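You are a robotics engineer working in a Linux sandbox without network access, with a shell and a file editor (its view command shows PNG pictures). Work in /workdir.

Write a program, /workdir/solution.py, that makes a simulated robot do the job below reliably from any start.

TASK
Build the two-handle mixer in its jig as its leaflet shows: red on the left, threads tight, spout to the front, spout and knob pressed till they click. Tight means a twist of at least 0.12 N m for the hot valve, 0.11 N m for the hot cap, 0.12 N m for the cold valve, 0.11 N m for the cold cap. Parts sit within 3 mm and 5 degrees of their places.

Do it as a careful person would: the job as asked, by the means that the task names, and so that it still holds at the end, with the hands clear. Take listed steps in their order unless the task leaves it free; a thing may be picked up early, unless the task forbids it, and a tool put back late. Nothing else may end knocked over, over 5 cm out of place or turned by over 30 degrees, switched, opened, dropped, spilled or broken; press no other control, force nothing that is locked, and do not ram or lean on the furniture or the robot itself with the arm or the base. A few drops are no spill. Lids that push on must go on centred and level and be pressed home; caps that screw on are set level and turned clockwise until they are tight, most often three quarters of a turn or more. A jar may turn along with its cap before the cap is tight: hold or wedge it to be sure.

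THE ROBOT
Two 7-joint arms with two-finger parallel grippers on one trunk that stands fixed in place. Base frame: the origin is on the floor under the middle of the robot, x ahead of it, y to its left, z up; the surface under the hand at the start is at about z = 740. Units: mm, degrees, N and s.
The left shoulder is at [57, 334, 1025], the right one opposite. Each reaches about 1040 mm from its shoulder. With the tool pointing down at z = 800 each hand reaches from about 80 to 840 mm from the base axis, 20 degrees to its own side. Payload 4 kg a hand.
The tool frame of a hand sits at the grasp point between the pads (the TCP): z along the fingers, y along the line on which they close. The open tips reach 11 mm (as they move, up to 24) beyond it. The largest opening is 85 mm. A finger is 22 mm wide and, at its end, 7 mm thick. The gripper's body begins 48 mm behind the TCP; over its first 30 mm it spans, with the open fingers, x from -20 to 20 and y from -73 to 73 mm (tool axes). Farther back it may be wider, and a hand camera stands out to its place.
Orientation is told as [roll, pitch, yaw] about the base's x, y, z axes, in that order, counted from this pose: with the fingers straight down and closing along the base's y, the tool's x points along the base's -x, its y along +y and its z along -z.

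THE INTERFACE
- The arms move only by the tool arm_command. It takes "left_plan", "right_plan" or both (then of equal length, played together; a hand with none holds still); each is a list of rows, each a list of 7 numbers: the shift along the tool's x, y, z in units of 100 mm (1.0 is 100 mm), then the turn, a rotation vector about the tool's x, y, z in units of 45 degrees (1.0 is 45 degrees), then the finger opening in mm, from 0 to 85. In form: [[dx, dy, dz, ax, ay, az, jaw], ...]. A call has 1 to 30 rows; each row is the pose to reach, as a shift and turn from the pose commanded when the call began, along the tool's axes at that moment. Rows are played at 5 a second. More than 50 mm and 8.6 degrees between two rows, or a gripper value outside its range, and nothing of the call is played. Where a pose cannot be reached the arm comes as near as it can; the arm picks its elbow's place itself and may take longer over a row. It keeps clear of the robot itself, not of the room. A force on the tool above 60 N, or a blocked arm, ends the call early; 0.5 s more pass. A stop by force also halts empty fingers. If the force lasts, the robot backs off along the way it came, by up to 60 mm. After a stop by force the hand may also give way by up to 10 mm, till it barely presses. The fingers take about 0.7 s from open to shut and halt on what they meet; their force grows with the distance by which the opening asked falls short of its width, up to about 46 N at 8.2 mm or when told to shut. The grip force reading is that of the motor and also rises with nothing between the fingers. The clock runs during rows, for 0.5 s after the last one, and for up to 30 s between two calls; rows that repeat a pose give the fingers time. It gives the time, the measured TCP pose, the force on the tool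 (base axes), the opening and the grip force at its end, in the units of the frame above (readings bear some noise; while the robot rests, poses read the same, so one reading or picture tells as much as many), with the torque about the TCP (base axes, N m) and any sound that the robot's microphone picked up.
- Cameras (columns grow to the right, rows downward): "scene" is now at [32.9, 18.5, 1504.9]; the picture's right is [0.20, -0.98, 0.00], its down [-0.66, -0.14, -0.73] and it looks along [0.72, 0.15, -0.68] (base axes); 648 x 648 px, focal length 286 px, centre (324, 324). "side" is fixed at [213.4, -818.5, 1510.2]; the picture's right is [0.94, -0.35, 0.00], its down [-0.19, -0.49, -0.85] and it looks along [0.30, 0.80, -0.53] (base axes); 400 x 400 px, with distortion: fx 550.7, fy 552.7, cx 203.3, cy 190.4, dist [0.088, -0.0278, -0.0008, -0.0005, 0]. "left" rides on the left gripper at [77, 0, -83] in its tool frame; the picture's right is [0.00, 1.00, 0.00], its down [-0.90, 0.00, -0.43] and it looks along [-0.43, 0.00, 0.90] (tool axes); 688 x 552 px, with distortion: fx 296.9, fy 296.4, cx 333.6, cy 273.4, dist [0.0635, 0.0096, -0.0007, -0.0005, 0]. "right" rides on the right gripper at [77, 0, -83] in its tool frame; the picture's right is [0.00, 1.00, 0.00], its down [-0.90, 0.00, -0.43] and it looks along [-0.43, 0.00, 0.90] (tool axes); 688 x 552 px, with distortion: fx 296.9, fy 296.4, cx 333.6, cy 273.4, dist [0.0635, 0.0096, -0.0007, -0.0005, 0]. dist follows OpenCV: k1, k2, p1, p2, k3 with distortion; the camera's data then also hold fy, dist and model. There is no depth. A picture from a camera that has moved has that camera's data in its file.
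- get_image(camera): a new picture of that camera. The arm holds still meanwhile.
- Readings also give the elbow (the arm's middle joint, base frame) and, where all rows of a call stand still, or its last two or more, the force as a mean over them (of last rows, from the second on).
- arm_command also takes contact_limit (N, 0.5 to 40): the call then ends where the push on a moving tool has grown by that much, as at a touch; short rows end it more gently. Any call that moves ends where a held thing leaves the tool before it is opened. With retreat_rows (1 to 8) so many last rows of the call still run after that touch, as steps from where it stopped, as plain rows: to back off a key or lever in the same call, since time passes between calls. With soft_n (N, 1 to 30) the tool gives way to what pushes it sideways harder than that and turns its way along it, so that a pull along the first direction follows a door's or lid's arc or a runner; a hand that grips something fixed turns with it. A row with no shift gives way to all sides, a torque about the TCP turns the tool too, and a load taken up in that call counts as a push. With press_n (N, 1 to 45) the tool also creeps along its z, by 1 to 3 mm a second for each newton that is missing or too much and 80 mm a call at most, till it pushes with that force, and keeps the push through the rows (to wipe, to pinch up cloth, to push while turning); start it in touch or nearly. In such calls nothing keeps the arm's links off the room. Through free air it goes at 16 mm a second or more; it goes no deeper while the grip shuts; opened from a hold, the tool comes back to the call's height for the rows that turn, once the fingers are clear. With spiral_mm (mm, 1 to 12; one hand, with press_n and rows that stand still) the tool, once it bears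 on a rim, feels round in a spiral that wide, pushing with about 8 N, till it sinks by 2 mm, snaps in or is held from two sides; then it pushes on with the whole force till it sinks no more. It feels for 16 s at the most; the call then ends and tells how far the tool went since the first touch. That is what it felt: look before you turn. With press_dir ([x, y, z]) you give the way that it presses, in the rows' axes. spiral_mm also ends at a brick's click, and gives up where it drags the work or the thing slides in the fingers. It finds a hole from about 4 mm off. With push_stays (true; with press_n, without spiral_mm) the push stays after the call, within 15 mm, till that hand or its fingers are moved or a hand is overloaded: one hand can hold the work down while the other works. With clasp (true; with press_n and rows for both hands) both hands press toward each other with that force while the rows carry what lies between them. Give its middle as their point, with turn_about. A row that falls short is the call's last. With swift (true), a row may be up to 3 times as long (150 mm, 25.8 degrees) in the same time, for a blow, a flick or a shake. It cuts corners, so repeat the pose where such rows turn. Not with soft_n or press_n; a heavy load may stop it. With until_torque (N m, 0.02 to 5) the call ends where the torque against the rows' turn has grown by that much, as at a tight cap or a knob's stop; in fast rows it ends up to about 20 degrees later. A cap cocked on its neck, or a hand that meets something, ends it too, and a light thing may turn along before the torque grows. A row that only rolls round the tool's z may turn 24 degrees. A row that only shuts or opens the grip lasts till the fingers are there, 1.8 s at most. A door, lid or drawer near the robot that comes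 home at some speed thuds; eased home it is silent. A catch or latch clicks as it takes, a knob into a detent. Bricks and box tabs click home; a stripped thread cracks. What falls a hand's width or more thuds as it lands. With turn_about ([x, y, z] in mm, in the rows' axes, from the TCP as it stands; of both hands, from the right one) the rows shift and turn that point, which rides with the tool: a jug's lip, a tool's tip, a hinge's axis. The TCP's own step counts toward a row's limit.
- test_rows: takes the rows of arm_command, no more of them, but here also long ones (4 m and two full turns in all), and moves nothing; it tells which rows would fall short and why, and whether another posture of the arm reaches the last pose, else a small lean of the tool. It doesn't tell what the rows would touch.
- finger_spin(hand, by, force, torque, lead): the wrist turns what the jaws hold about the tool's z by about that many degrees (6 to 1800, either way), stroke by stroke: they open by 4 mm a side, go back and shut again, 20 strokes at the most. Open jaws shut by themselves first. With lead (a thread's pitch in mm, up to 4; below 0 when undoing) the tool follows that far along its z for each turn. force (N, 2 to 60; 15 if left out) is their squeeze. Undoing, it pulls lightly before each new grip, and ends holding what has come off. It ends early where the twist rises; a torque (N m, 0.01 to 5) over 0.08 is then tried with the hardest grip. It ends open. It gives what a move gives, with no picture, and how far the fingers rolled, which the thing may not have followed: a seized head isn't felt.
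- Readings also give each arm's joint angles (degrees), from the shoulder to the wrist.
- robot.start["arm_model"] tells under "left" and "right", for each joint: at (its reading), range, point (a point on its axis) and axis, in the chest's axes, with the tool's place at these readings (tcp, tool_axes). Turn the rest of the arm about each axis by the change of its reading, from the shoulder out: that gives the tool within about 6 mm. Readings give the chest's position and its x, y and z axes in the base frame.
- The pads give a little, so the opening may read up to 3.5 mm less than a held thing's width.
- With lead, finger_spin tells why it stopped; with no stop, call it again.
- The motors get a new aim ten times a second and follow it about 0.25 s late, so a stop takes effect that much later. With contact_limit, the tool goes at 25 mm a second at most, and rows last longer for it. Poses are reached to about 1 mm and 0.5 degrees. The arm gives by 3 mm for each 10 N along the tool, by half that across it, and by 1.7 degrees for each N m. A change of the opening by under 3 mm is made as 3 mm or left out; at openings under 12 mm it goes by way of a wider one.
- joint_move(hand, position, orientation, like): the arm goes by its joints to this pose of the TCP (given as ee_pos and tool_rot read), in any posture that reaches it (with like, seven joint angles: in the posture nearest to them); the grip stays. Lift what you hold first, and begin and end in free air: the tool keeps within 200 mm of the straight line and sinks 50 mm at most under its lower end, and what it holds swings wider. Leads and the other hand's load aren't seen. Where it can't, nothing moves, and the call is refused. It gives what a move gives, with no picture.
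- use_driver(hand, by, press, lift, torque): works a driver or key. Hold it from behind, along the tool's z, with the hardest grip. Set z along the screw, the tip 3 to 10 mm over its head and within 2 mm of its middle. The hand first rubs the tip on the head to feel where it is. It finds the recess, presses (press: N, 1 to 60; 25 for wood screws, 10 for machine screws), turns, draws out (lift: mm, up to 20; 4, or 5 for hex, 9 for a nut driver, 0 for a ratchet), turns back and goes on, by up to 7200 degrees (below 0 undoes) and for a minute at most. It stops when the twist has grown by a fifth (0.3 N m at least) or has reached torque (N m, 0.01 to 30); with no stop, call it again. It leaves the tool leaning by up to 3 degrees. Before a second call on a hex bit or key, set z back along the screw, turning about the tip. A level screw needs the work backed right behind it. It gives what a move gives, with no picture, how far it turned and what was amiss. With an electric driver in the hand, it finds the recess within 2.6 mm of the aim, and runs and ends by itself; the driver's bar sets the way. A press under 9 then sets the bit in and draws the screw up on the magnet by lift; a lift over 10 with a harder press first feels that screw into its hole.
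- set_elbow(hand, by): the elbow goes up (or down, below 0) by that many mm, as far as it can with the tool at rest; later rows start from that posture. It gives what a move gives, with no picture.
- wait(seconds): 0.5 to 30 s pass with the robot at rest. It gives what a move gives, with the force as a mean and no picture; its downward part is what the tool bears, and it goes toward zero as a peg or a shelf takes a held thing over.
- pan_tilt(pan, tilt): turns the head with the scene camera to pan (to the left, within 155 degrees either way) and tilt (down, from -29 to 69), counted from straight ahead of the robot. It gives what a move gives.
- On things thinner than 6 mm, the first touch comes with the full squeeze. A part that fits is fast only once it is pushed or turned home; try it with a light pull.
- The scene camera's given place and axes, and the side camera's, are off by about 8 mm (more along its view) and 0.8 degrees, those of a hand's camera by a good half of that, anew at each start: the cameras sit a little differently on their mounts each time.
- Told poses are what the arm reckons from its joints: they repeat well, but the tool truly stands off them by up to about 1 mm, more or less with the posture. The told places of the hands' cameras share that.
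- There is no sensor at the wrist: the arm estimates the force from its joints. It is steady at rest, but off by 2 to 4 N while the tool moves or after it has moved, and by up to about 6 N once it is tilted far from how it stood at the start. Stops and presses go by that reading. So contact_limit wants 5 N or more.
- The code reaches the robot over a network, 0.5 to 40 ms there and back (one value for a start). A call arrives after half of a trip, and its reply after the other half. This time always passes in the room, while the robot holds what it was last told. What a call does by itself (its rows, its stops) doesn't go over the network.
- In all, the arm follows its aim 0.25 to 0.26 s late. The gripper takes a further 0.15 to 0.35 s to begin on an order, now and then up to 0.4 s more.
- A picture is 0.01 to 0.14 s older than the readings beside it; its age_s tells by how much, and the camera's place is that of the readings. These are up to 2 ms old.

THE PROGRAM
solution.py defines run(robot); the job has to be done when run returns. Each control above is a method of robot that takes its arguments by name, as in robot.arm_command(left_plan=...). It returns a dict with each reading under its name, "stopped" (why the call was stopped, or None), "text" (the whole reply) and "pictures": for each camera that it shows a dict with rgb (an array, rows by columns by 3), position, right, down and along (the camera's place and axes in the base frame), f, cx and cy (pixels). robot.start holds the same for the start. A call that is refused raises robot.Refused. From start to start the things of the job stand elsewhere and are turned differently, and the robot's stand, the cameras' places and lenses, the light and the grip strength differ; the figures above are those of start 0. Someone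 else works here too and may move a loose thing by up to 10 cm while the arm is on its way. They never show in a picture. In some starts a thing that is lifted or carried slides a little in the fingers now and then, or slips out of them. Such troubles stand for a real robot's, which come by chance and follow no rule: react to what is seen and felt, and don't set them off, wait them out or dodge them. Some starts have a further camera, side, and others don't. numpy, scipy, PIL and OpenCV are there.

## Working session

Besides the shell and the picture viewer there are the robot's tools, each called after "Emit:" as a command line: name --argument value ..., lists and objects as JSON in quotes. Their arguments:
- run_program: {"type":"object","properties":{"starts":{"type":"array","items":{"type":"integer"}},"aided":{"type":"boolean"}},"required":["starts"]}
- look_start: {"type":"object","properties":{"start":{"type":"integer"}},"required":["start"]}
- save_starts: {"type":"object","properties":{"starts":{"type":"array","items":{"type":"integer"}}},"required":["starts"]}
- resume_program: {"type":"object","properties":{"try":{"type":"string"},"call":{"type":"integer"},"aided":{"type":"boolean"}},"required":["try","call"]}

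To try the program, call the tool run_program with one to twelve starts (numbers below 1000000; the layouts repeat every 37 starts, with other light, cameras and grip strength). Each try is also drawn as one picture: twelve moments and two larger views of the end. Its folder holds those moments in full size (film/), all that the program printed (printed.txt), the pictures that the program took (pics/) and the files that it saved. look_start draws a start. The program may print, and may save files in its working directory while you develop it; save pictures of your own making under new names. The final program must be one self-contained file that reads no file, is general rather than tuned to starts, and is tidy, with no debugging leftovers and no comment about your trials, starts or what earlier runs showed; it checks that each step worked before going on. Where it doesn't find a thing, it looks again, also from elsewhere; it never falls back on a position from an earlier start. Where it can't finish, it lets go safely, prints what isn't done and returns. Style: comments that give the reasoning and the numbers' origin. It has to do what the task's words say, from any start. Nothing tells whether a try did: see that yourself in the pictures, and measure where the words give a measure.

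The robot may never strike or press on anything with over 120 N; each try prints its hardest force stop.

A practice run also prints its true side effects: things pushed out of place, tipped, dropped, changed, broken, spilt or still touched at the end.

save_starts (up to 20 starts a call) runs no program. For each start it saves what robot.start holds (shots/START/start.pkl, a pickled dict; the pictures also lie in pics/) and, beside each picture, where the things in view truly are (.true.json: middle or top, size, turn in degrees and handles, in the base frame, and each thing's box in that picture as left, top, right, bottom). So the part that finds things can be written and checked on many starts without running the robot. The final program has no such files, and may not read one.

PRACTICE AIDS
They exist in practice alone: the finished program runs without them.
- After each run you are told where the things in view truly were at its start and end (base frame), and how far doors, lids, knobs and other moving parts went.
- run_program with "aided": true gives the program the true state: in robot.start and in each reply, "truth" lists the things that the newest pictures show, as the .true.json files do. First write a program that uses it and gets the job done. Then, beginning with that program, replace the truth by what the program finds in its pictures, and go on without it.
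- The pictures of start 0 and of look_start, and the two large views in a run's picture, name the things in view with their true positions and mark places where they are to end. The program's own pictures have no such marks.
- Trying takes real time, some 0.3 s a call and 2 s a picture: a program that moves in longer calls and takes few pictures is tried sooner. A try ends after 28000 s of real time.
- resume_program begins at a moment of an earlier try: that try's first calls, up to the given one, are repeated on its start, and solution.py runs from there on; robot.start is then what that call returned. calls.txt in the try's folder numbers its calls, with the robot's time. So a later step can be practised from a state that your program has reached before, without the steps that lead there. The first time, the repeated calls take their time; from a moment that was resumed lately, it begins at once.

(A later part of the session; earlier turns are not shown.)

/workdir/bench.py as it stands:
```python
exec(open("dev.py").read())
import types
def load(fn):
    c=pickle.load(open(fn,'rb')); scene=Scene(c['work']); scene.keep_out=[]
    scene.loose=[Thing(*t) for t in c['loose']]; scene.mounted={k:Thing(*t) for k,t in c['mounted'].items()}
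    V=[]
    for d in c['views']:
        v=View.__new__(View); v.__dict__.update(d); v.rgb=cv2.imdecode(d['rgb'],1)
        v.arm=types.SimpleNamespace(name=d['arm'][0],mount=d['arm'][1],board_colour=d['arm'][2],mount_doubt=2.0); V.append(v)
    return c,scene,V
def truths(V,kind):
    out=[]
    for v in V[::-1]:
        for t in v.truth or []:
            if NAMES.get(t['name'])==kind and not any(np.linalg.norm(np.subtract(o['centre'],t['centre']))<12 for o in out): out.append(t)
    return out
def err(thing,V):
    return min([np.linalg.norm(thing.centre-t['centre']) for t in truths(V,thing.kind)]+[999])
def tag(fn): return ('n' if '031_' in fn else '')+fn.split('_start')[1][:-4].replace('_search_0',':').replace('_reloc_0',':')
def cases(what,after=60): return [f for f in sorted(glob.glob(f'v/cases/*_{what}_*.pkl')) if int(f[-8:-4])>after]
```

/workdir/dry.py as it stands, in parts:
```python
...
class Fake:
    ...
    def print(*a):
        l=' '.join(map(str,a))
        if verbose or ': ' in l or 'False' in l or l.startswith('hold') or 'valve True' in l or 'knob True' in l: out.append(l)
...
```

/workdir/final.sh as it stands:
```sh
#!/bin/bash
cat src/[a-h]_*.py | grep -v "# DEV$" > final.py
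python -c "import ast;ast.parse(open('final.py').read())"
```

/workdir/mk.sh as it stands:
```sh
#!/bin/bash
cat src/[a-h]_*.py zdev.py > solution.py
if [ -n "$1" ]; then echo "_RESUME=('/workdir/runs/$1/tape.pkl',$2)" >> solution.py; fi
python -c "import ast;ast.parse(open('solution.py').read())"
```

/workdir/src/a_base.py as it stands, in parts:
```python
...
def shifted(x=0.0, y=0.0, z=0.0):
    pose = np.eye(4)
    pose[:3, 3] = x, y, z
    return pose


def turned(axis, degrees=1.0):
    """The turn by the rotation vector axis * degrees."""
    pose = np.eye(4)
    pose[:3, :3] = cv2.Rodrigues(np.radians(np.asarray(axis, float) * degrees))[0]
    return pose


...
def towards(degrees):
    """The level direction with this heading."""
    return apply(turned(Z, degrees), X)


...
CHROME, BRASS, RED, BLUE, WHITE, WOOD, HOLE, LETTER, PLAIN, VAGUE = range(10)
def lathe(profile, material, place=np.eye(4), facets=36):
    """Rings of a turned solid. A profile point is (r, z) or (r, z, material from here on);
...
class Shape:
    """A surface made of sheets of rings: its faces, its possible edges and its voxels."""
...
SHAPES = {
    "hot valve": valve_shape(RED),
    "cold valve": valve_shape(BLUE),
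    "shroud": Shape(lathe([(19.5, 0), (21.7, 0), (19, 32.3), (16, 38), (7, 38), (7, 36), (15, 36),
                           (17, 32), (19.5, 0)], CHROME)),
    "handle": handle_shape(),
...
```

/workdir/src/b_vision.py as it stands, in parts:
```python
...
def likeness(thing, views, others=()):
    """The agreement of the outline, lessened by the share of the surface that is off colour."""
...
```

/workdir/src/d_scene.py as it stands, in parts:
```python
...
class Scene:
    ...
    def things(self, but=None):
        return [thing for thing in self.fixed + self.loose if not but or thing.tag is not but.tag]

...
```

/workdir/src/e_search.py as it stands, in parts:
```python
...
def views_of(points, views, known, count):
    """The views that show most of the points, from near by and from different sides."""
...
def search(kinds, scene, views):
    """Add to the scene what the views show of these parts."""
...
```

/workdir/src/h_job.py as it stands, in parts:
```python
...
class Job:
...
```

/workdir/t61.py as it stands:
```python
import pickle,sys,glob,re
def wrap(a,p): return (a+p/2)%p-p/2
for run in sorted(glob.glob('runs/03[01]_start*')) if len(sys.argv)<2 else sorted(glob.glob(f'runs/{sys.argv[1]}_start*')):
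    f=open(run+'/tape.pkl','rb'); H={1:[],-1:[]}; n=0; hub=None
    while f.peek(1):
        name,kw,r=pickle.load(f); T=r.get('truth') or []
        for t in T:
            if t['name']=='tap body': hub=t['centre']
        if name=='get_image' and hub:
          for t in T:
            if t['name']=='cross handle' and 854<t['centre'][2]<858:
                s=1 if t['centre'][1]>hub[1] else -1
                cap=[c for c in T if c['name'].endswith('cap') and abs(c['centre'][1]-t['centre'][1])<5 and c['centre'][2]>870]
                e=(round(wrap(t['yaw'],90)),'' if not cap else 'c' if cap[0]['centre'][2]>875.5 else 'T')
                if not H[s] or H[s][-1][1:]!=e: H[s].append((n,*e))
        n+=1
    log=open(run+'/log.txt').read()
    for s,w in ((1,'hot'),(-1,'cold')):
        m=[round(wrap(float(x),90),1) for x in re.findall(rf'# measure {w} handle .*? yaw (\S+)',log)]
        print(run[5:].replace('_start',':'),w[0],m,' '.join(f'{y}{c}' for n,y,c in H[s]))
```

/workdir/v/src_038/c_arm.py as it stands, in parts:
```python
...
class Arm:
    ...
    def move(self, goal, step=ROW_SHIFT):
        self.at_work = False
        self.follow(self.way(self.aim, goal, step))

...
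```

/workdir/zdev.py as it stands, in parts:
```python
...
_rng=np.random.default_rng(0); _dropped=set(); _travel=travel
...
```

```bash
cd /workdir; cat t49.py; echo ----; cat t66.py; ls v/cases | sed 's/.*_\(search\|reloc\)_.*/\1/' | sort | uniq -c
```

```text
exec(open("bench.py").read())
# every candidate of every search, with what might tell true from false
rec=[]; c0=candidates
def candidates(kind,trials,views,scene):
    F=c0(kind,trials,views,scene); known=scene.things()
    for s,t in F:
        if s<0.15: continue
        near=views_of(t.sample,views,known,4)
        if not near: continue
        a=agreement(t,near,known)
        d=1.4*t.shape.radius
        sh=[agreement(t.at(shifted(*k*d*scene.work[:3,i])@t.pose),near,known) for i in (0,1) for k in (1,-1)]
        per=np.mean([1-v.hidden(t.sample,known).mean() for v in near]),len(near)
        rec.append(dict(case=cur,kind=kind,s=s,a=a,sh=sh,per=per,err=err(t,views),at=apply(inv(scene.work),t.centre),tilt=tilt(t.pose)))
    return F
part=int(sys.argv[1])
for i,fn in enumerate(cases('search')+cases('reloc',0)):
    if i%2!=part or tag(fn) in ("3:574","3:578","10:495","10:499","32:595","32:599"): continue
    c,scene,V=load(fn); cur=('S' if c['what']=='search' else 'R')+tag(fn); t0=time.time()
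    if c['what']=='search':
        n=len(scene.loose); search(c['arg'],scene,V)
        print(cur,c['arg'],len(V),[(round(err(t,V)),*np.round(apply(inv(scene.work),t.centre)).astype(int)) for t in scene.loose[n:]],f'{time.time()-t0:.0f}s',flush=True)
    else:
        p=min(scene.loose,key=lambda t:np.abs(t.pose-c['arg'][1]).max()); relocate(p,scene,V)
pickle.dump(rec,open(f'v/rec{part}.pkl','wb'))
----
exec(open("bench.py").read())
c,scene,V0=load('v/cases/033_start11_search_0339.pkl')
T,arms,V=tapeviews('033_start11'); V={v.n:v for v in V}
for v in V0: arms[v.arm.name].mount,arms[v.arm.name].board_colour,arms[v.arm.name].mount_doubt=v.arm.mount,v.arm.board_colour,2.0
views=[V[n] for n in (375,377,379,381,383,385,387)]
known=scene.things(); grid,busy=busy_cells(scene,views,known)
p=apply(inv(scene.work),(290,251,752)); print(p,[g[:2].tolist() for g in grid[busy] if np.linalg.norm((g-p)[:2])<60])
pts=np.array([[290,251,755.]])
print([(v.n,bool(v.hidden(pts,known)[0]),round(np.linalg.norm(pts[0]-v.camera[:3,3])),v.strangeness(known,pts).round(2)) for v in views])
F=candidates('hot cap',[lying_at('hot cap',-300,200,10),lying_at('hot cap',-320,200,10)],views,scene)
for s,t in F[:5]:
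    near=views_of(t.sample,views,known,4)
    print(round(s,2),t.centre,round(tilt(t.pose)),[v.n for v in near],[round(f,2) for f in (agreement(t,near,known),likeness(t,near,known),plausibility(t,scene),distinctness(t,scene,near))])
n=len(scene.loose); search(['hot cap'],scene,views); print([t.centre for t in scene.loose[n:]])
part=scene.loose[-1]; A=list(arms.values()); st=STEPS[6]
for ar in (A,A[:1],A[1:]):
    plan,direct=plan_step(A,scene,part,st,ar); print(plan and (plan.arm.name,round(plan.cost,1),direct,round(angle((plan.take@plan.grasp)[:3,2],-Z))), len(viewpoints(ar,scene,part.centre,45+part.shape.radius,2,part)))
    283 reloc
    144 search
```

```bash
cd /workdir; cat > t82.py <<'E'
exec(open("bench.py").read())
new=SHAPES['handle']
hub = lathe([(4.3, 1.2), (5.5, 0), (11, 0), (11, 20), (5.5, 20), (4.3, 18.8), (4.3, 1.2)],CHROME)
arm = [(0, 9), (3.5, 9)] + [(5.5 * np.sin(phi), 23.5 - 5.5 * np.cos(phi)) for phi in np.linspace(0.69, np.pi, 9)]
old=Shape(hub, *(lathe(arm, CHROME, shifted(z=10) @ turned(Z, spin) @ turned(Y, 90), 16) for spin in (0, 90, 180, 270)))
if sys.argv[1]=='old': SHAPES['handle']=old
out=[]
for fn in sorted(glob.glob('v/cases/*_search_*.pkl')):
    c=pickle.load(open(fn,'rb'))
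    if 'handle' not in c['arg']: continue
    c,scene,V=load(fn); n=len(scene.loose); k=[a for a in c['arg'] if a=='handle']
    search(k,scene,V)
    out.append(f"{tag(fn)} {len(k)} "+' '.join(f"e{err(t,V):.0f}s{likeness(t,views_of(t.sample,V,scene.things(t),4),scene.things()):.2f}" for t in scene.loose[n:]))
    print(out[-1],flush=True)
E
(timeout 550 python t82.py old > /tmp/o.txt 2>&1 &) ; timeout 550 python t82.py new > /tmp/n.txt 2>&1; sleep 5; paste /tmp/o.txt /tmp/n.txt | column -t -s$'\t' | head -70
```

```text
bash: column: command not found
```

```bash
paste /tmp/o.txt /tmp/n.txt | head -70
```

```text
10:047 2 e1s0.55 e1s0.48	10:047 2 e1s0.53 e1s0.46
15:047 2 e1s0.46 e1s0.44	15:047 2 e1s0.45 e0s0.40
15:344 1 e1s0.49	15:344 1 e1s0.44
15:348 1 e1s0.49	15:348 1 e1s0.43
15:381 1 	15:381 1 
15:386 1 e2s0.55	15:386 1 e2s0.55
15:426 1 e1s0.50	15:426 1 e1s0.47
17:047 2 e1s0.57 e2s0.39	17:047 2 e2s0.54 e2s0.36
21:047 2 e1s0.43 e2s0.45	21:047 2 e2s0.36 e1s0.34
32:047 2 e0s0.53 e1s0.42	32:047 2 e1s0.48 e1s0.43
32:292 1 e1s0.54	32:292 1 e1s0.47
3:047 2 e1s0.52 e1s0.51	3:047 2 e1s0.51 e1s0.49
3:242 1 e1s0.55	3:242 1 e1s0.55
3:288 1 e0s0.46	3:288 1 e1s0.39
4:047 2 e1s0.52 e1s0.49	4:047 2 e1s0.52 e1s0.45
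5:047 2 e1s0.46 e1s0.45	5:047 2 e1s0.42 e1s0.36
5:308 1 e1s0.51	5:308 1 e1s0.47
6:047 2 e2s0.50 e1s0.35	6:047 2 e1s0.47 e1s0.30
n0:046 2 e1s0.51 e1s0.47	n0:046 2 e0s0.51 e1s0.45
n0:262 1 e1s0.43	n0:262 1 e1s0.39
n11:047 2 e1s0.50 e1s0.41	n11:047 2 e1s0.50 e2s0.37
n11:220 1 e1s0.56	n11:220 1 e1s0.52
n11:261 1 e1s0.45	n11:261 1 e1s0.45
n11:266 1 e1s0.47	n11:266 1 e1s0.44
n11:270 1 e1s0.47	n11:270 1 e1s0.44
n13:047 2 e1s0.44 e1s0.44	n13:047 2 e1s0.41 e1s0.40
n14:047 2 e1s0.47 e1s0.47	n14:047 2 e2s0.46 e1s0.45
n14:256 1 e1s0.50	n14:256 1 e1s0.45
n1:047 2 e1s0.53 e1s0.44	n1:047 2 e1s0.50 e1s0.41
n1:259 1 e2s0.52	n1:259 1 e1s0.51
n7:046 2 e1s0.46 e1s0.36	n7:046 2 e0s0.41 e1s0.34
n8:046 2 e1s0.53 e0s0.48	n8:046 2 e1s0.49 e1s0.50
n9:047 2 e0s0.55 e1s0.50	n9:047 2 e0s0.53 e1s0.49
11:047 2 e1s0.45 e1s0.45	11:047 2 e1s0.40 e0s0.43
13:047 2 e1s0.44 e1s0.43	13:047 2 e0s0.41 e1s0.38
13:261 1 e1s0.49	13:261 1 e1s0.45
13:306 1 e1s0.42	13:306 1 e1s0.39
```

```bash
cd /workdir; cat >> zdev.py <<'E'
_MISS=0.7; _lw=Job.lower
def _lower(self,arm,tool,near,may_search=True):
    if self.load.kind=='rod' and not may_search and 'miss' not in _forced:
        _forced.add('miss')
        if _rng.random()<_MISS:
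            d=shifted(*4.5*towards(_rng.random()*360)); print('MISS',d[:2,3]); tool=d@tool; arm.move(d@arm.aim)
    return _lw(self,arm,tool,near,may_search)
Job.lower=_lower
E
./mk.sh; ./final.sh; python unused.py; rm -rf v/src_043; cp -r src v/src_043; python -c "
for s in (205,209,215,226,235,246,200,232,239): print(s,s%37)"
```

```text
205 20
209 24
215 30
226 4
235 13
246 24
200 15
232 10
239 17
```

Emit:
run_program --starts '[205,209,215,226,235,246,200,232,239]' --aided true

```text
start 205: the program ran to its end; ended at 1476 s after 669 calls; force stops 0; side effects: none; picture: runs/043_start205/film.png
truly, at the start (base frame, mm): bell shroud middle [659.0, 267.0, 769.0], turned 54.0 degrees; cross handle middle [716.0, 176.0, 760.0], turned 76.0 degrees; bell shroud middle [635.0, -215.0, 769.0], turned -90.0 degrees; cross handle middle [711.0, -198.0, 760.0], turned 151.0 degrees; spout ring middle [779.0, 327.0, 758.0], turned -64.0 degrees; waste rod middle [830.0, -150.0, 797.0], turned -90.0 degrees; hot valve middle [623.0, 88.0, 761.0], turned -65.0 degrees; hot cap middle [541.0, 259.0, 747.0], turned 151.0 degrees; cold valve middle [635.0, -140.0, 784.0], turned -90.0 degrees; cold cap middle [635.0, -290.0, 757.0], turned -90.0 degrees; swan spout middle [840.0, 187.0, 834.0], turned -179.0 degrees; rod knob middle [730.0, -260.0, 760.0], turned -90.0 degrees; tap body middle [707.0, 0.0, 793.0], turned -90.0 degrees; tap board middle [740.0, 0.0, 763.0], turned -90.0 degrees
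truly, at the end (base frame, mm): bell shroud middle [701.0, 50.0, 825.0], turned -61.0 degrees; cross handle middle [701.0, 51.0, 856.0], turned 90.0 degrees; bell shroud middle [701.0, -51.0, 825.0], turned -137.0 degrees; cross handle middle [700.0, -51.0, 856.0], turned 90.0 degrees; spout ring middle [700.0, 0.0, 814.0], turned -156.0 degrees; waste rod middle [735.0, 0.0, 836.0], turned 143.0 degrees; hot valve middle [701.0, 51.0, 842.0], turned 137.0 degrees; hot cap middle [701.0, 51.0, 874.0], turned -4.0 degrees; cold valve middle [700.0, -51.0, 842.0], turned -125.0 degrees; cold cap middle [700.0, -51.0, 874.0], turned 160.0 degrees; swan spout middle [658.0, 1.0, 893.0], turned -91.0 degrees; rod knob middle [735.0, 0.0, 886.0], turned -170.0 degrees
The mixer is built. | cpu 246s 340MB

start 209: the program ran to its end; ended at 1241 s after 598 calls; force stops 0; side effects: none; picture: runs/043_start209/film.png
truly, at the start (base frame, mm): bell shroud middle [671.0, 196.0, 769.0], turned -12.0 degrees; cross handle middle [725.0, 110.0, 760.0], turned -90.0 degrees; bell shroud middle [635.0, -265.0, 769.0], turned -90.0 degrees; cross handle middle [750.0, -194.0, 760.0], turned -22.0 degrees; spout ring middle [731.0, 287.0, 758.0], turned -76.0 degrees; waste rod middle [830.0, -200.0, 797.0], turned -90.0 degrees; hot valve middle [584.0, 56.0, 761.0], turned -129.0 degrees; hot cap middle [604.0, 235.0, 757.0], turned 10.0 degrees; cold valve middle [635.0, -190.0, 784.0], turned -90.0 degrees; cold cap middle [635.0, -340.0, 757.0], turned -90.0 degrees; swan spout middle [840.0, 137.0, 834.0], turned -179.0 degrees; rod knob middle [730.0, -310.0, 760.0], turned -90.0 degrees; tap body middle [707.0, -50.0, 793.0], turned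 -90.0 degrees
truly, at the end (base frame, mm): bell shroud middle [700.0, 1.0, 825.0], turned -141.0 degrees; cross handle middle [700.0, 1.0, 856.0], turned -178.0 degrees; bell shroud middle [700.0, -101.0, 825.0], turned -142.0 degrees; cross handle middle [700.0, -100.0, 856.0], turned 2.0 degrees; spout ring middle [700.0, -49.0, 814.0], turned 148.0 degrees; waste rod middle [734.0, -50.0, 836.0], turned -45.0 degrees; hot valve middle [700.0, 1.0, 842.0], turned 140.0 degrees; hot cap middle [700.0, 1.0, 874.0], turned -127.0 degrees; cold valve middle [700.0, -101.0, 842.0], turned -90.0 degrees; cold cap middle [700.0, -101.0, 874.0], turned 167.0 degrees; swan spout middle [658.0, -50.0, 893.0], turned -90.0 degrees; rod knob middle [734.0, -50.0, 886.0], turned -96.0 degrees
The mixer is built. | cpu 179s 341MB

start 215: the program ran to its end; ended at 1285 s after 561 calls; force stops 0; side effects: none; picture: runs/043_start215/film.png
truly, at the start (base frame, mm): bell shroud middle [458.0, 316.0, 759.0], turned -114.0 degrees; cross handle middle [630.0, 280.0, 760.0], turned -154.0 degrees; bell shroud middle [535.0, -115.0, 769.0], turned -90.0 degrees; cross handle middle [612.0, -80.0, 760.0], turned -64.0 degrees; spout ring middle [643.0, 407.0, 758.0], turned 138.0 degrees; waste rod middle [730.0, -50.0, 797.0], turned -90.0 degrees; hot valve middle [542.0, 196.0, 761.0], turned 17.0 degrees; hot cap middle [452.0, 374.0, 747.0], turned -152.0 degrees; cold valve middle [535.0, -40.0, 784.0], turned -90.0 degrees; cold cap middle [535.0, -190.0, 757.0], turned -90.0 degrees; swan spout middle [740.0, 286.0, 834.0], turned -180.0 degrees; rod knob middle [630.0, -160.0, 760.0], turned -90.0 degrees; tap body middle [607.0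, 100.0, 793.0], turned -90.0 degrees; tap board middle [640.0, 100.0, 763.0], turned -90.0 degrees
truly, at the end (base frame, mm): bell shroud middle [600.0, 152.0, 825.0], turned 54.0 degrees; cross handle middle [600.0, 152.0, 856.0], turned 90.0 degrees; bell shroud middle [600.0, 49.0, 825.0], turned -118.0 degrees; cross handle middle [600.0, 50.0, 856.0], turned 180.0 degrees; spout ring middle [600.0, 101.0, 814.0], turned 103.0 degrees; waste rod middle [634.0, 101.0, 836.0], turned -64.0 degrees; hot valve middle [600.0, 152.0, 842.0], turned 85.0 degrees; hot cap middle [600.0, 152.0, 874.0], turned -155.0 degrees; cold valve middle [600.0, 50.0, 842.0], turned 160.0 degrees; cold cap middle [600.0, 50.0, 874.0], turned 174.0 degrees; swan spout middle [557.0, 100.0, 893.0], turned -90.0 degrees; rod knob middle [634.0, 101.0, 886.0], turned -158.0 degrees; microfibre cloth middle [709.0, -383.0, 760.0], its own corners [[682.0, -283.0, 743.0], [689.0, -423.0, 742.0], [677.0, -476.0, 767.0], [800.0, -271.0, 742.0]], 31% lying open
The mixer is built. | cpu 258s 339MB

start 226: the program ran to its end; ended at 1364 s after 605 calls; force stops 0; side effects: none; picture: runs/043_start226/film.png
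truly, at the start (base frame, mm): bell shroud middle [506.0, 235.0, 764.0], turned -155.0 degrees; cross handle middle [708.0, 156.0, 760.0], turned -11.0 degrees; bell shroud middle [585.0, -215.0, 769.0], turned -90.0 degrees; cross handle middle [695.0, -151.0, 760.0], turned 70.0 degrees; spout ring middle [667.0, 308.0, 758.0], turned -128.0 degrees; waste rod middle [780.0, -150.0, 797.0], turned -90.0 degrees; hot valve middle [592.0, 94.0, 761.0], turned 3.0 degrees; hot cap middle [629.0, 235.0, 757.0], turned -117.0 degrees; cold valve middle [585.0, -140.0, 784.0], turned -90.0 degrees; cold cap middle [585.0, -290.0, 757.0], turned -90.0 degrees; swan spout middle [790.0, 187.0, 834.0], turned -179.0 degrees; rod knob middle [686.0, -244.0, 757.0], turned 10.0 degrees; tap body middle [657.0, 0.0, 793.0], turned -90.0 degrees; tap board middle [690.0, 0.0, 763.0], turned -90.0 degrees
truly, at the end (base frame, mm): bell shroud middle [650.0, 51.0, 825.0], turned -157.0 degrees; cross handle middle [650.0, 51.0, 856.0], turned 90.0 degrees; bell shroud middle [650.0, -51.0, 825.0], turned -123.0 degrees; cross handle middle [650.0, -51.0, 856.0], turned 0.0 degrees; spout ring middle [650.0, 0.0, 814.0], turned 89.0 degrees; waste rod middle [684.0, 0.0, 836.0], turned 3.0 degrees; hot valve middle [650.0, 51.0, 842.0], turned 104.0 degrees; hot cap middle [650.0, 51.0, 874.0], turned 23.0 degrees; cold valve middle [650.0, -51.0, 842.0], turned 149.0 degrees; cold cap middle [650.0, -51.0, 874.0], turned 88.0 degrees; swan spout middle [607.0, 0.0, 893.0], turned -91.0 degrees; rod knob middle [684.0, 0.0, 886.0], turned -140.0 degrees
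The mixer is built. | cpu 238s 340MB

start 235: the program ran to its end; ended at 1403 s after 660 calls; force stops 0; side effects: none; picture: runs/043_start235/film.png
truly, at the start (base frame, mm): bell shroud middle [568.0, 243.0, 766.0], turned -82.0 degrees; cross handle middle [709.0, 214.0, 760.0], turned 33.0 degrees; bell shroud middle [635.0, -165.0, 769.0], turned -90.0 degrees; cross handle middle [725.0, -110.0, 760.0], turned -90.0 degrees; spout ring middle [780.0, 367.0, 758.0], turned -101.0 degrees; waste rod middle [830.0, -100.0, 797.0], turned -90.0 degrees; hot valve middle [540.0, -32.0, 751.0], turned -66.0 degrees; hot cap middle [669.0, 399.0, 753.0], turned -68.0 degrees; cold valve middle [635.0, -90.0, 784.0], turned -90.0 degrees; cold cap middle [635.0, -240.0, 757.0], turned -90.0 degrees; swan spout middle [840.0, 237.0, 834.0], turned -179.0 degrees; rod knob middle [730.0, -210.0, 760.0], turned -90.0 degrees
truly, at the end (base frame, mm): bell shroud middle [700.0, 101.0, 825.0], turned 169.0 degrees; cross handle middle [700.0, 101.0, 856.0], turned 0.0 degrees; bell shroud middle [700.0, -1.0, 825.0], turned -143.0 degrees; cross handle middle [700.0, -1.0, 856.0], turned -90.0 degrees; spout ring middle [701.0, 50.0, 814.0], turned 160.0 degrees; waste rod middle [734.0, 50.0, 836.0], turned -40.0 degrees; hot valve middle [700.0, 101.0, 842.0], turned 80.0 degrees; hot cap middle [700.0, 101.0, 874.0], turned 167.0 degrees; cold valve middle [700.0, -1.0, 842.0], turned -170.0 degrees; cold cap middle [700.0, -1.0, 874.0], turned 156.0 degrees; swan spout middle [658.0, 50.0, 893.0], turned -89.0 degrees; rod knob middle [734.0, 50.0, 886.0], turned -147.0 degrees
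The mixer is built. | cpu 205s 342MB

start 246: the program ran to its end; ended at 1241 s after 562 calls; force stops 0; side effects: none; picture: runs/043_start246/film.png
truly, at the start (base frame, mm): bell shroud middle [671.0, 196.0, 769.0], turned -12.0 degrees; cross handle middle [725.0, 110.0, 760.0], turned -90.0 degrees; bell shroud middle [635.0, -265.0, 769.0], turned -90.0 degrees; cross handle middle [750.0, -194.0, 760.0], turned -22.0 degrees; spout ring middle [731.0, 287.0, 758.0], turned -76.0 degrees; waste rod middle [830.0, -200.0, 797.0], turned -90.0 degrees; hot valve middle [584.0, 56.0, 761.0], turned -129.0 degrees; hot cap middle [604.0, 235.0, 757.0], turned 10.0 degrees; cold valve middle [635.0, -190.0, 784.0], turned -90.0 degrees; cold cap middle [635.0, -340.0, 757.0], turned -90.0 degrees; swan spout middle [840.0, 137.0, 834.0], turned -179.0 degrees; rod knob middle [730.0, -310.0, 760.0], turned -90.0 degrees; tap body middle [707.0, -50.0, 793.0], turned -90.0 degrees; tap board middle [740.0, -50.0, 763.0], turned -90.0 degrees
truly, at the end (base frame, mm): bell shroud middle [701.0, 0.0, 825.0], turned -129.0 degrees; cross handle middle [700.0, 1.0, 856.0], turned -179.0 degrees; bell shroud middle [700.0, -101.0, 825.0], turned -147.0 degrees; cross handle middle [700.0, -101.0, 856.0], turned 1.0 degrees; spout ring middle [700.0, -50.0, 814.0], turned -127.0 degrees; waste rod middle [734.0, -50.0, 836.0], turned -39.0 degrees; hot valve middle [700.0, 1.0, 842.0], turned 139.0 degrees; hot cap middle [700.0, 1.0, 874.0], turned -128.0 degrees; cold valve middle [700.0, -101.0, 842.0], turned -90.0 degrees; cold cap middle [700.0, -101.0, 874.0], turned 163.0 degrees; swan spout middle [658.0, -50.0, 893.0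], turned -90.0 degrees; rod knob middle [734.0, -50.0, 886.0], turned -153.0 degrees
The mixer is built. | cpu 220s 340MB

start 200: the program ran to its end; ended at 1513 s after 679 calls; force stops 0; side effects: none; picture: runs/043_start200/film.png
truly, at the start (base frame, mm): bell shroud middle [561.0, 243.0, 764.0], turned -67.0 degrees; cross handle middle [725.0, 210.0, 760.0], turned -90.0 degrees; bell shroud middle [635.0, -165.0, 769.0], turned -90.0 degrees; cross handle middle [739.0, -121.0, 760.0], turned -160.0 degrees; spout ring middle [800.0, 373.0, 758.0], turned -74.0 degrees; waste rod middle [830.0, -100.0, 797.0], turned -90.0 degrees; hot valve middle [556.0, 50.0, 751.0], turned -169.0 degrees; hot cap middle [665.0, 315.0, 757.0], turned 86.0 degrees; cold valve middle [635.0, -90.0, 784.0], turned -90.0 degrees; cold cap middle [635.0, -240.0, 757.0], turned -90.0 degrees; swan spout middle [840.0, 236.0, 834.0], turned -180.0 degrees; rod knob middle [730.0, -210.0, 760.0], turned -90.0 degrees; tap body middle [707.0, 50.0, 793.0], turned -90.0 degrees; tap board middle [740.0, 50.0, 763.0], turned -90.0 degrees
truly, at the end (base frame, mm): bell shroud middle [701.0, 100.0, 825.0], turned -150.0 degrees; cross handle middle [701.0, 101.0, 856.0], turned -89.0 degrees; bell shroud middle [701.0, -1.0, 825.0], turned -135.0 degrees; cross handle middle [700.0, -1.0, 856.0], turned -91.0 degrees; spout ring middle [700.0, 50.0, 814.0], turned -133.0 degrees; waste rod middle [734.0, 49.0, 836.0], turned 94.0 degrees; hot valve middle [701.0, 101.0, 842.0], turned -149.0 degrees; hot cap middle [701.0, 101.0, 874.0], turned -32.0 degrees; cold valve middle [700.0, -1.0, 842.0], turned -170.0 degrees; cold cap middle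 [700.0, -1.0, 874.0], turned 173.0 degrees; swan spout middle [658.0, 50.0, 893.0], turned -90.0 degrees; rod knob middle [734.0, 49.0, 886.0], turned -149.0 degrees
The mixer is built. | cpu 283s 343MB

start 232: the program ran to its end; ended at 1412 s after 623 calls; force stops 0; side effects: none; picture: runs/043_start232/film.png
truly, at the start (base frame, mm): bell shroud middle [556.0, 375.0, 769.0], turned -2.0 degrees; cross handle middle [675.0, 260.0, 760.0], turned -90.0 degrees; bell shroud middle [585.0, -115.0, 769.0], turned -90.0 degrees; cross handle middle [675.0, -60.0, 760.0], turned -90.0 degrees; spout ring middle [711.0, 393.0, 758.0], turned 140.0 degrees; waste rod middle [780.0, -50.0, 797.0], turned -90.0 degrees; hot valve middle [649.0, 403.0, 761.0], turned 141.0 degrees; hot cap middle [537.0, 292.0, 757.0], turned -75.0 degrees; cold valve middle [585.0, -40.0, 784.0], turned -90.0 degrees; cold cap middle [585.0, -190.0, 757.0], turned -90.0 degrees; swan spout middle [790.0, 287.0, 834.0], turned -179.0 degrees; rod knob middle [685.0, -146.0, 757.0], turned 61.0 degrees; tap body middle [657.0, 100.0, 793.0], turned -90.0 degrees; tap board middle [690.0, 100.0, 763.0], turned -90.0 degrees
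truly, at the end (base frame, mm): bell shroud middle [650.0, 151.0, 825.0], turned 154.0 degrees; cross handle middle [650.0, 151.0, 856.0], turned -90.0 degrees; bell shroud middle [650.0, 49.0, 825.0], turned -175.0 degrees; cross handle middle [650.0, 49.0, 856.0], turned -90.0 degrees; spout ring middle [650.0, 100.0, 814.0], turned -20.0 degrees; waste rod middle [684.0, 100.0, 836.0], turned 158.0 degrees; hot valve middle [650.0, 151.0, 842.0], turned 141.0 degrees; hot cap middle [650.0, 151.0, 874.0], turned -121.0 degrees; cold valve middle [650.0, 49.0, 842.0], turned 91.0 degrees; cold cap middle [650.0, 49.0, 874.0], turned -142.0 degrees; swan spout middle [607.0, 100.0, 893.0], turned -90.0 degrees; rod knob middle [684.0, 100.0, 886.0], turned -117.0 degrees
The mixer is built. | cpu 266s 342MB

start 239: the program ran to its end; ended at 1238 s after 570 calls; force stops 0; side effects: none; picture: runs/043_start239/film.png
truly, at the start (base frame, mm): bell shroud middle [562.0, 290.0, 765.0], turned -81.0 degrees; cross handle middle [738.0, 245.0, 760.0], turned 169.0 degrees; bell shroud middle [635.0, -165.0, 769.0], turned -90.0 degrees; cross handle middle [725.0, -110.0, 760.0], turned -90.0 degrees; spout ring middle [803.0, 376.0, 758.0], turned -150.0 degrees; waste rod middle [830.0, -100.0, 797.0], turned -90.0 degrees; hot valve middle [624.0, 136.0, 761.0], turned -53.0 degrees; hot cap middle [678.0, 354.0, 757.0], turned 73.0 degrees; cold valve middle [635.0, -90.0, 784.0], turned -90.0 degrees; cold cap middle [635.0, -240.0, 757.0], turned -90.0 degrees; swan spout middle [840.0, 236.0, 834.0], turned -180.0 degrees; rod knob middle [732.0, -225.0, 757.0], turned 84.0 degrees; tap body middle [707.0, 50.0, 793.0],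 turned -90.0 degrees; tap board middle [740.0, 50.0, 763.0], turned -90.0 degrees
truly, at the end (base frame, mm): bell shroud middle [701.0, 101.0, 825.0], turned 159.0 degrees; cross handle middle [700.0, 100.0, 856.0], turned 93.0 degrees; bell shroud middle [700.0, -1.0, 825.0], turned -139.0 degrees; cross handle middle [700.0, -2.0, 856.0], turned -91.0 degrees; spout ring middle [700.0, 50.0, 814.0], turned 154.0 degrees; waste rod middle [735.0, 49.0, 836.0], turned -68.0 degrees; hot valve middle [701.0, 101.0, 842.0], turned 116.0 degrees; hot cap middle [701.0, 101.0, 874.0], turned -66.0 degrees; cold valve middle [700.0, -1.0, 842.0], turned -170.0 degrees; cold cap middle [700.0, -1.0, 874.0], turned 177.0 degrees; swan spout middle [658.0, 49.0, 893.0], turned -90.0 degrees; rod knob middle [735.0, 49.0, 886.0], turned -132.0 degrees
The mixer is built. | cpu 191s 341MB
```

```bash
cd /workdir; for r in runs/043_*; do echo "== $(basename $r)"; grep -E "^# (DROP|MISS|[a-z ]+: |plan .*False|Stopped|Traceback|touch|plan rod|measure rod|unwind)" $r/log.txt | cut -c1-130; done; python t61.py 043
```

```text
== 043_start200
# unwind left
# hot shroud: the part slipped out of the fingers
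# plan rod True right 2.1 [ 828.9 -100.6  797.5] 0 lean 30 30
# MISS [ 1.7 -4.2]
# rod: the rod won't go in
# plan rod False left 5.5 [715.  306.4 753.9] 88 lean 2 0
# plan rod True left 9.4 [660.9 287.9 753.9] 88 lean 28 60
# rod: the part slipped out of the fingers
# plan rod False left 5.3 [703.3 282.4 753.9] 88 lean 2 0
# plan rod True left 10.8 [660.6 289.1 753.9] 88 lean 28 60
# rod: the part slipped out of the fingers
# plan rod True left 7.1 [680.8 258.9 753.9] 88 lean 38 50
# measure rod 0.1 0.59 off [-0.  -0.1] yaw 0.2 [700.3  50.1]
# unwind left
# measure rod 0.0 0.68 off [ 0.1 -0.2] yaw -0.2 [700.2  50.2]
== 043_start205
# unwind left
# unwind left
# plan rod True right 1.8 [ 828.9 -149.6  797.5] 0 lean 20 20
# MISS [ 4.2 -1.6]
# rod: the rod won't go in
# plan rod False left 5.6 [708.7 216.3 753.9] 88 lean 2 0
# rod: the rod isn't between the fingers
# plan rod False left 7.2 [711.  221.4 753.9] 88 lean 2 0
# plan rod True left 6.0 [659.  237.5 753.9] 88 lean 48 40
# measure rod 0.0 0.61 off [ 0.3 -0.1] yaw 0.2 [699.3   0.3]
# unwind left
# measure rod 0.0 0.54 off [-0.7  1.1] yaw -0.4 [699.1   0.7]
# touch knob left [729.6   1.  895.9] 35
== 043_start209
# unwind left
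# hot handle: the hot handle is askew
# cold handle: the cold handle is askew
# plan rod True right 1.6 [ 829.6 -199.8  797.5] 0 lean 20 20
# measure rod 0.0 0.52 off [-0.3 -1.3] yaw 1.5 [699.9 -49.4]
# unwind left
# measure rod 0.0 0.67 off [-0.1  0. ] yaw 0.1 [700.1 -49.8]
== 043_start215
# plan rod True right 1.5 [729.3 -49.7 797.5] 0 lean 15 15
# MISS [-4.1 -1.7]
# rod: the rod won't go in
# plan rod False right 5.8 [ 588.3 -115.7  753.9] 88 lean 2 0
# plan rod True right 6.1 [ 537.9 -138.7  753.9] 88 lean 48 40
# measure rod 0.1 0.53 off [ 0.3 -1.4] yaw 0.7 [599.2  99.5]
# measure rod 0.0 0.63 off [-0.2 -0.1] yaw 0.0 [599.   99.5]
== 043_start226
# plan rod True right 1.3 [ 779.8 -149.2  797.5] 0 lean 15 15
# MISS [ 4.4 -1.1]
# rod: the rod won't go in
# plan rod False right 7.4 [644.2 239.1 753.9] 88 lean 32 32
# plan rod True right 6.0 [ 588.8 -241.5  753.9] 88 lean 48 40
# measure rod -0.0 0.47 off [ 1.4 -0. ] yaw -0.5 [650.4  -1.3]
# unwind right
# measure rod 0.0 0.55 off [ 0.8 -1.5] yaw -0.3 [648.5   0.6]
== 043_start232
# cold shroud: the part slipped out of the fingers
# cold cap: the cold cap isn't where it was
# plan rod True right 1.8 [780.4 -49.2 797.5] 0 lean 20 20
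# MISS [-2.2 -3.9]
# rod: the rod won't go in
# plan rod False right 6.4 [ 642.5 -128.8  753.9] 88 lean 2 0
# plan rod False right 5.0 [ 590.5 -138.7  752.8] 89 lean 0 0
# plan rod True left 6.5 [ 591.  -138.4  753.9] 88 lean 68 20
# measure rod 0.1 0.42 off [-1.3 -1.5] yaw 0.8 [650.3  99.6]
# unwind right
# measure rod 0.0 0.66 off [ 0.1 -0.2] yaw -0.2 [650.6  99.3]
== 043_start235
# cold handle: the cold handle is askew
# hot cap: the part slipped out of the fingers
# unwind left
# cold cap: the cold cap isn't where it was
# cold cap: the part slipped out of the fingers
# plan cold cap False right 7.7 [755.5 -10.  762.5] 88 lean 20 0
# plan rod True right 1.9 [829.7 -99.7 797.5] 0 lean 30 30
# measure rod 0.1 0.59 off [ 0.  -0.1] yaw 0.0 [699.7  50.2]
# measure rod 0.0 0.69 off [-0.3 -0.3] yaw -0.3 [700.   50.4]
== 043_start239
# unwind left
# plan rod True right 2.1 [ 831.  -102.6  797.5] 0 lean 30 30
# measure rod 0.0 0.53 off [-0.1 -0.3] yaw -0.1 [701.1  49.8]
# plan knob False right 4.6 [ 731.4 -224.5  758.1] 91 lean 1 0
# measure rod 0.0 0.7 off [ 0.1 -0.4] yaw -0.2 [701.6  49.9]
== 043_start246
# unwind left
# plan rod True right 1.4 [ 829.7 -199.3  797.5] 0 lean 20 20
# measure rod 0.1 0.61 off [ 0.4 -0.3] yaw 0.0 [700.  -50.2]
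# ring: the part slipped out of the fingers
# unwind left
# measure rod 0.0 0.68 off [ 0.2 -0.2] yaw 0.0 [699.9 -50.1]
043:200 h [1.4, 1.2] 1 1c 1T 2T 1T
043:200 c [-0.9, -0.6] 0 -1 -1c 0c -1T
043:205 h [0.8, 0.4] 0 0c 0T
043:205 c [-0.3, 0.0] 0 0c 0T
043:209 h [-4.4, 2.4, 2.4] -4 2 2c 2T
043:209 c [4.0, 2.8, 2.5] 4 3 2 2c 2T
043:215 h [-0.6, -0.2] 0 0c 0T
043:215 c [-0.2, -0.1] 0 0c 0T
043:226 h [0.3, -1.0] 0 0c 0T
043:226 c [0.2, 1.0] 0 0c 0T
043:232 h [0.7, 0.6] 0 0c 0T
043:232 c [0.5, -0.1] 0 0c 0T
043:235 h [-0.4, -0.1] 0 0c 0T
043:235 c [6.2, 0.0, -0.2] 6 0 0c -1T 0T
043:239 h [2.8, 2.8] 3 3c 2T 3T 2T 3T
043:239 c [-1.2, -1.3] -1 -1c -2T -1T
043:246 h [1.0, 0.4] 1 1c 1T
043:246 c [1.6, 1.2] 1 1c 1T
```

```bash
cd /workdir && ./final.sh && python unused.py; wc final.py; ls src; wc -l src/*
```

```text
  2523  15517 123935 final.py
a_base.py
b_vision.py
c_arm.py
d_scene.py
e_search.py
f_plan.py
g_steps.py
h_job.py
   358 src/a_base.py
   340 src/b_vision.py
   273 src/c_arm.py
   258 src/d_scene.py
   241 src/e_search.py
   255 src/f_plan.py
   162 src/g_steps.py
   652 src/h_job.py
  2539 total
```

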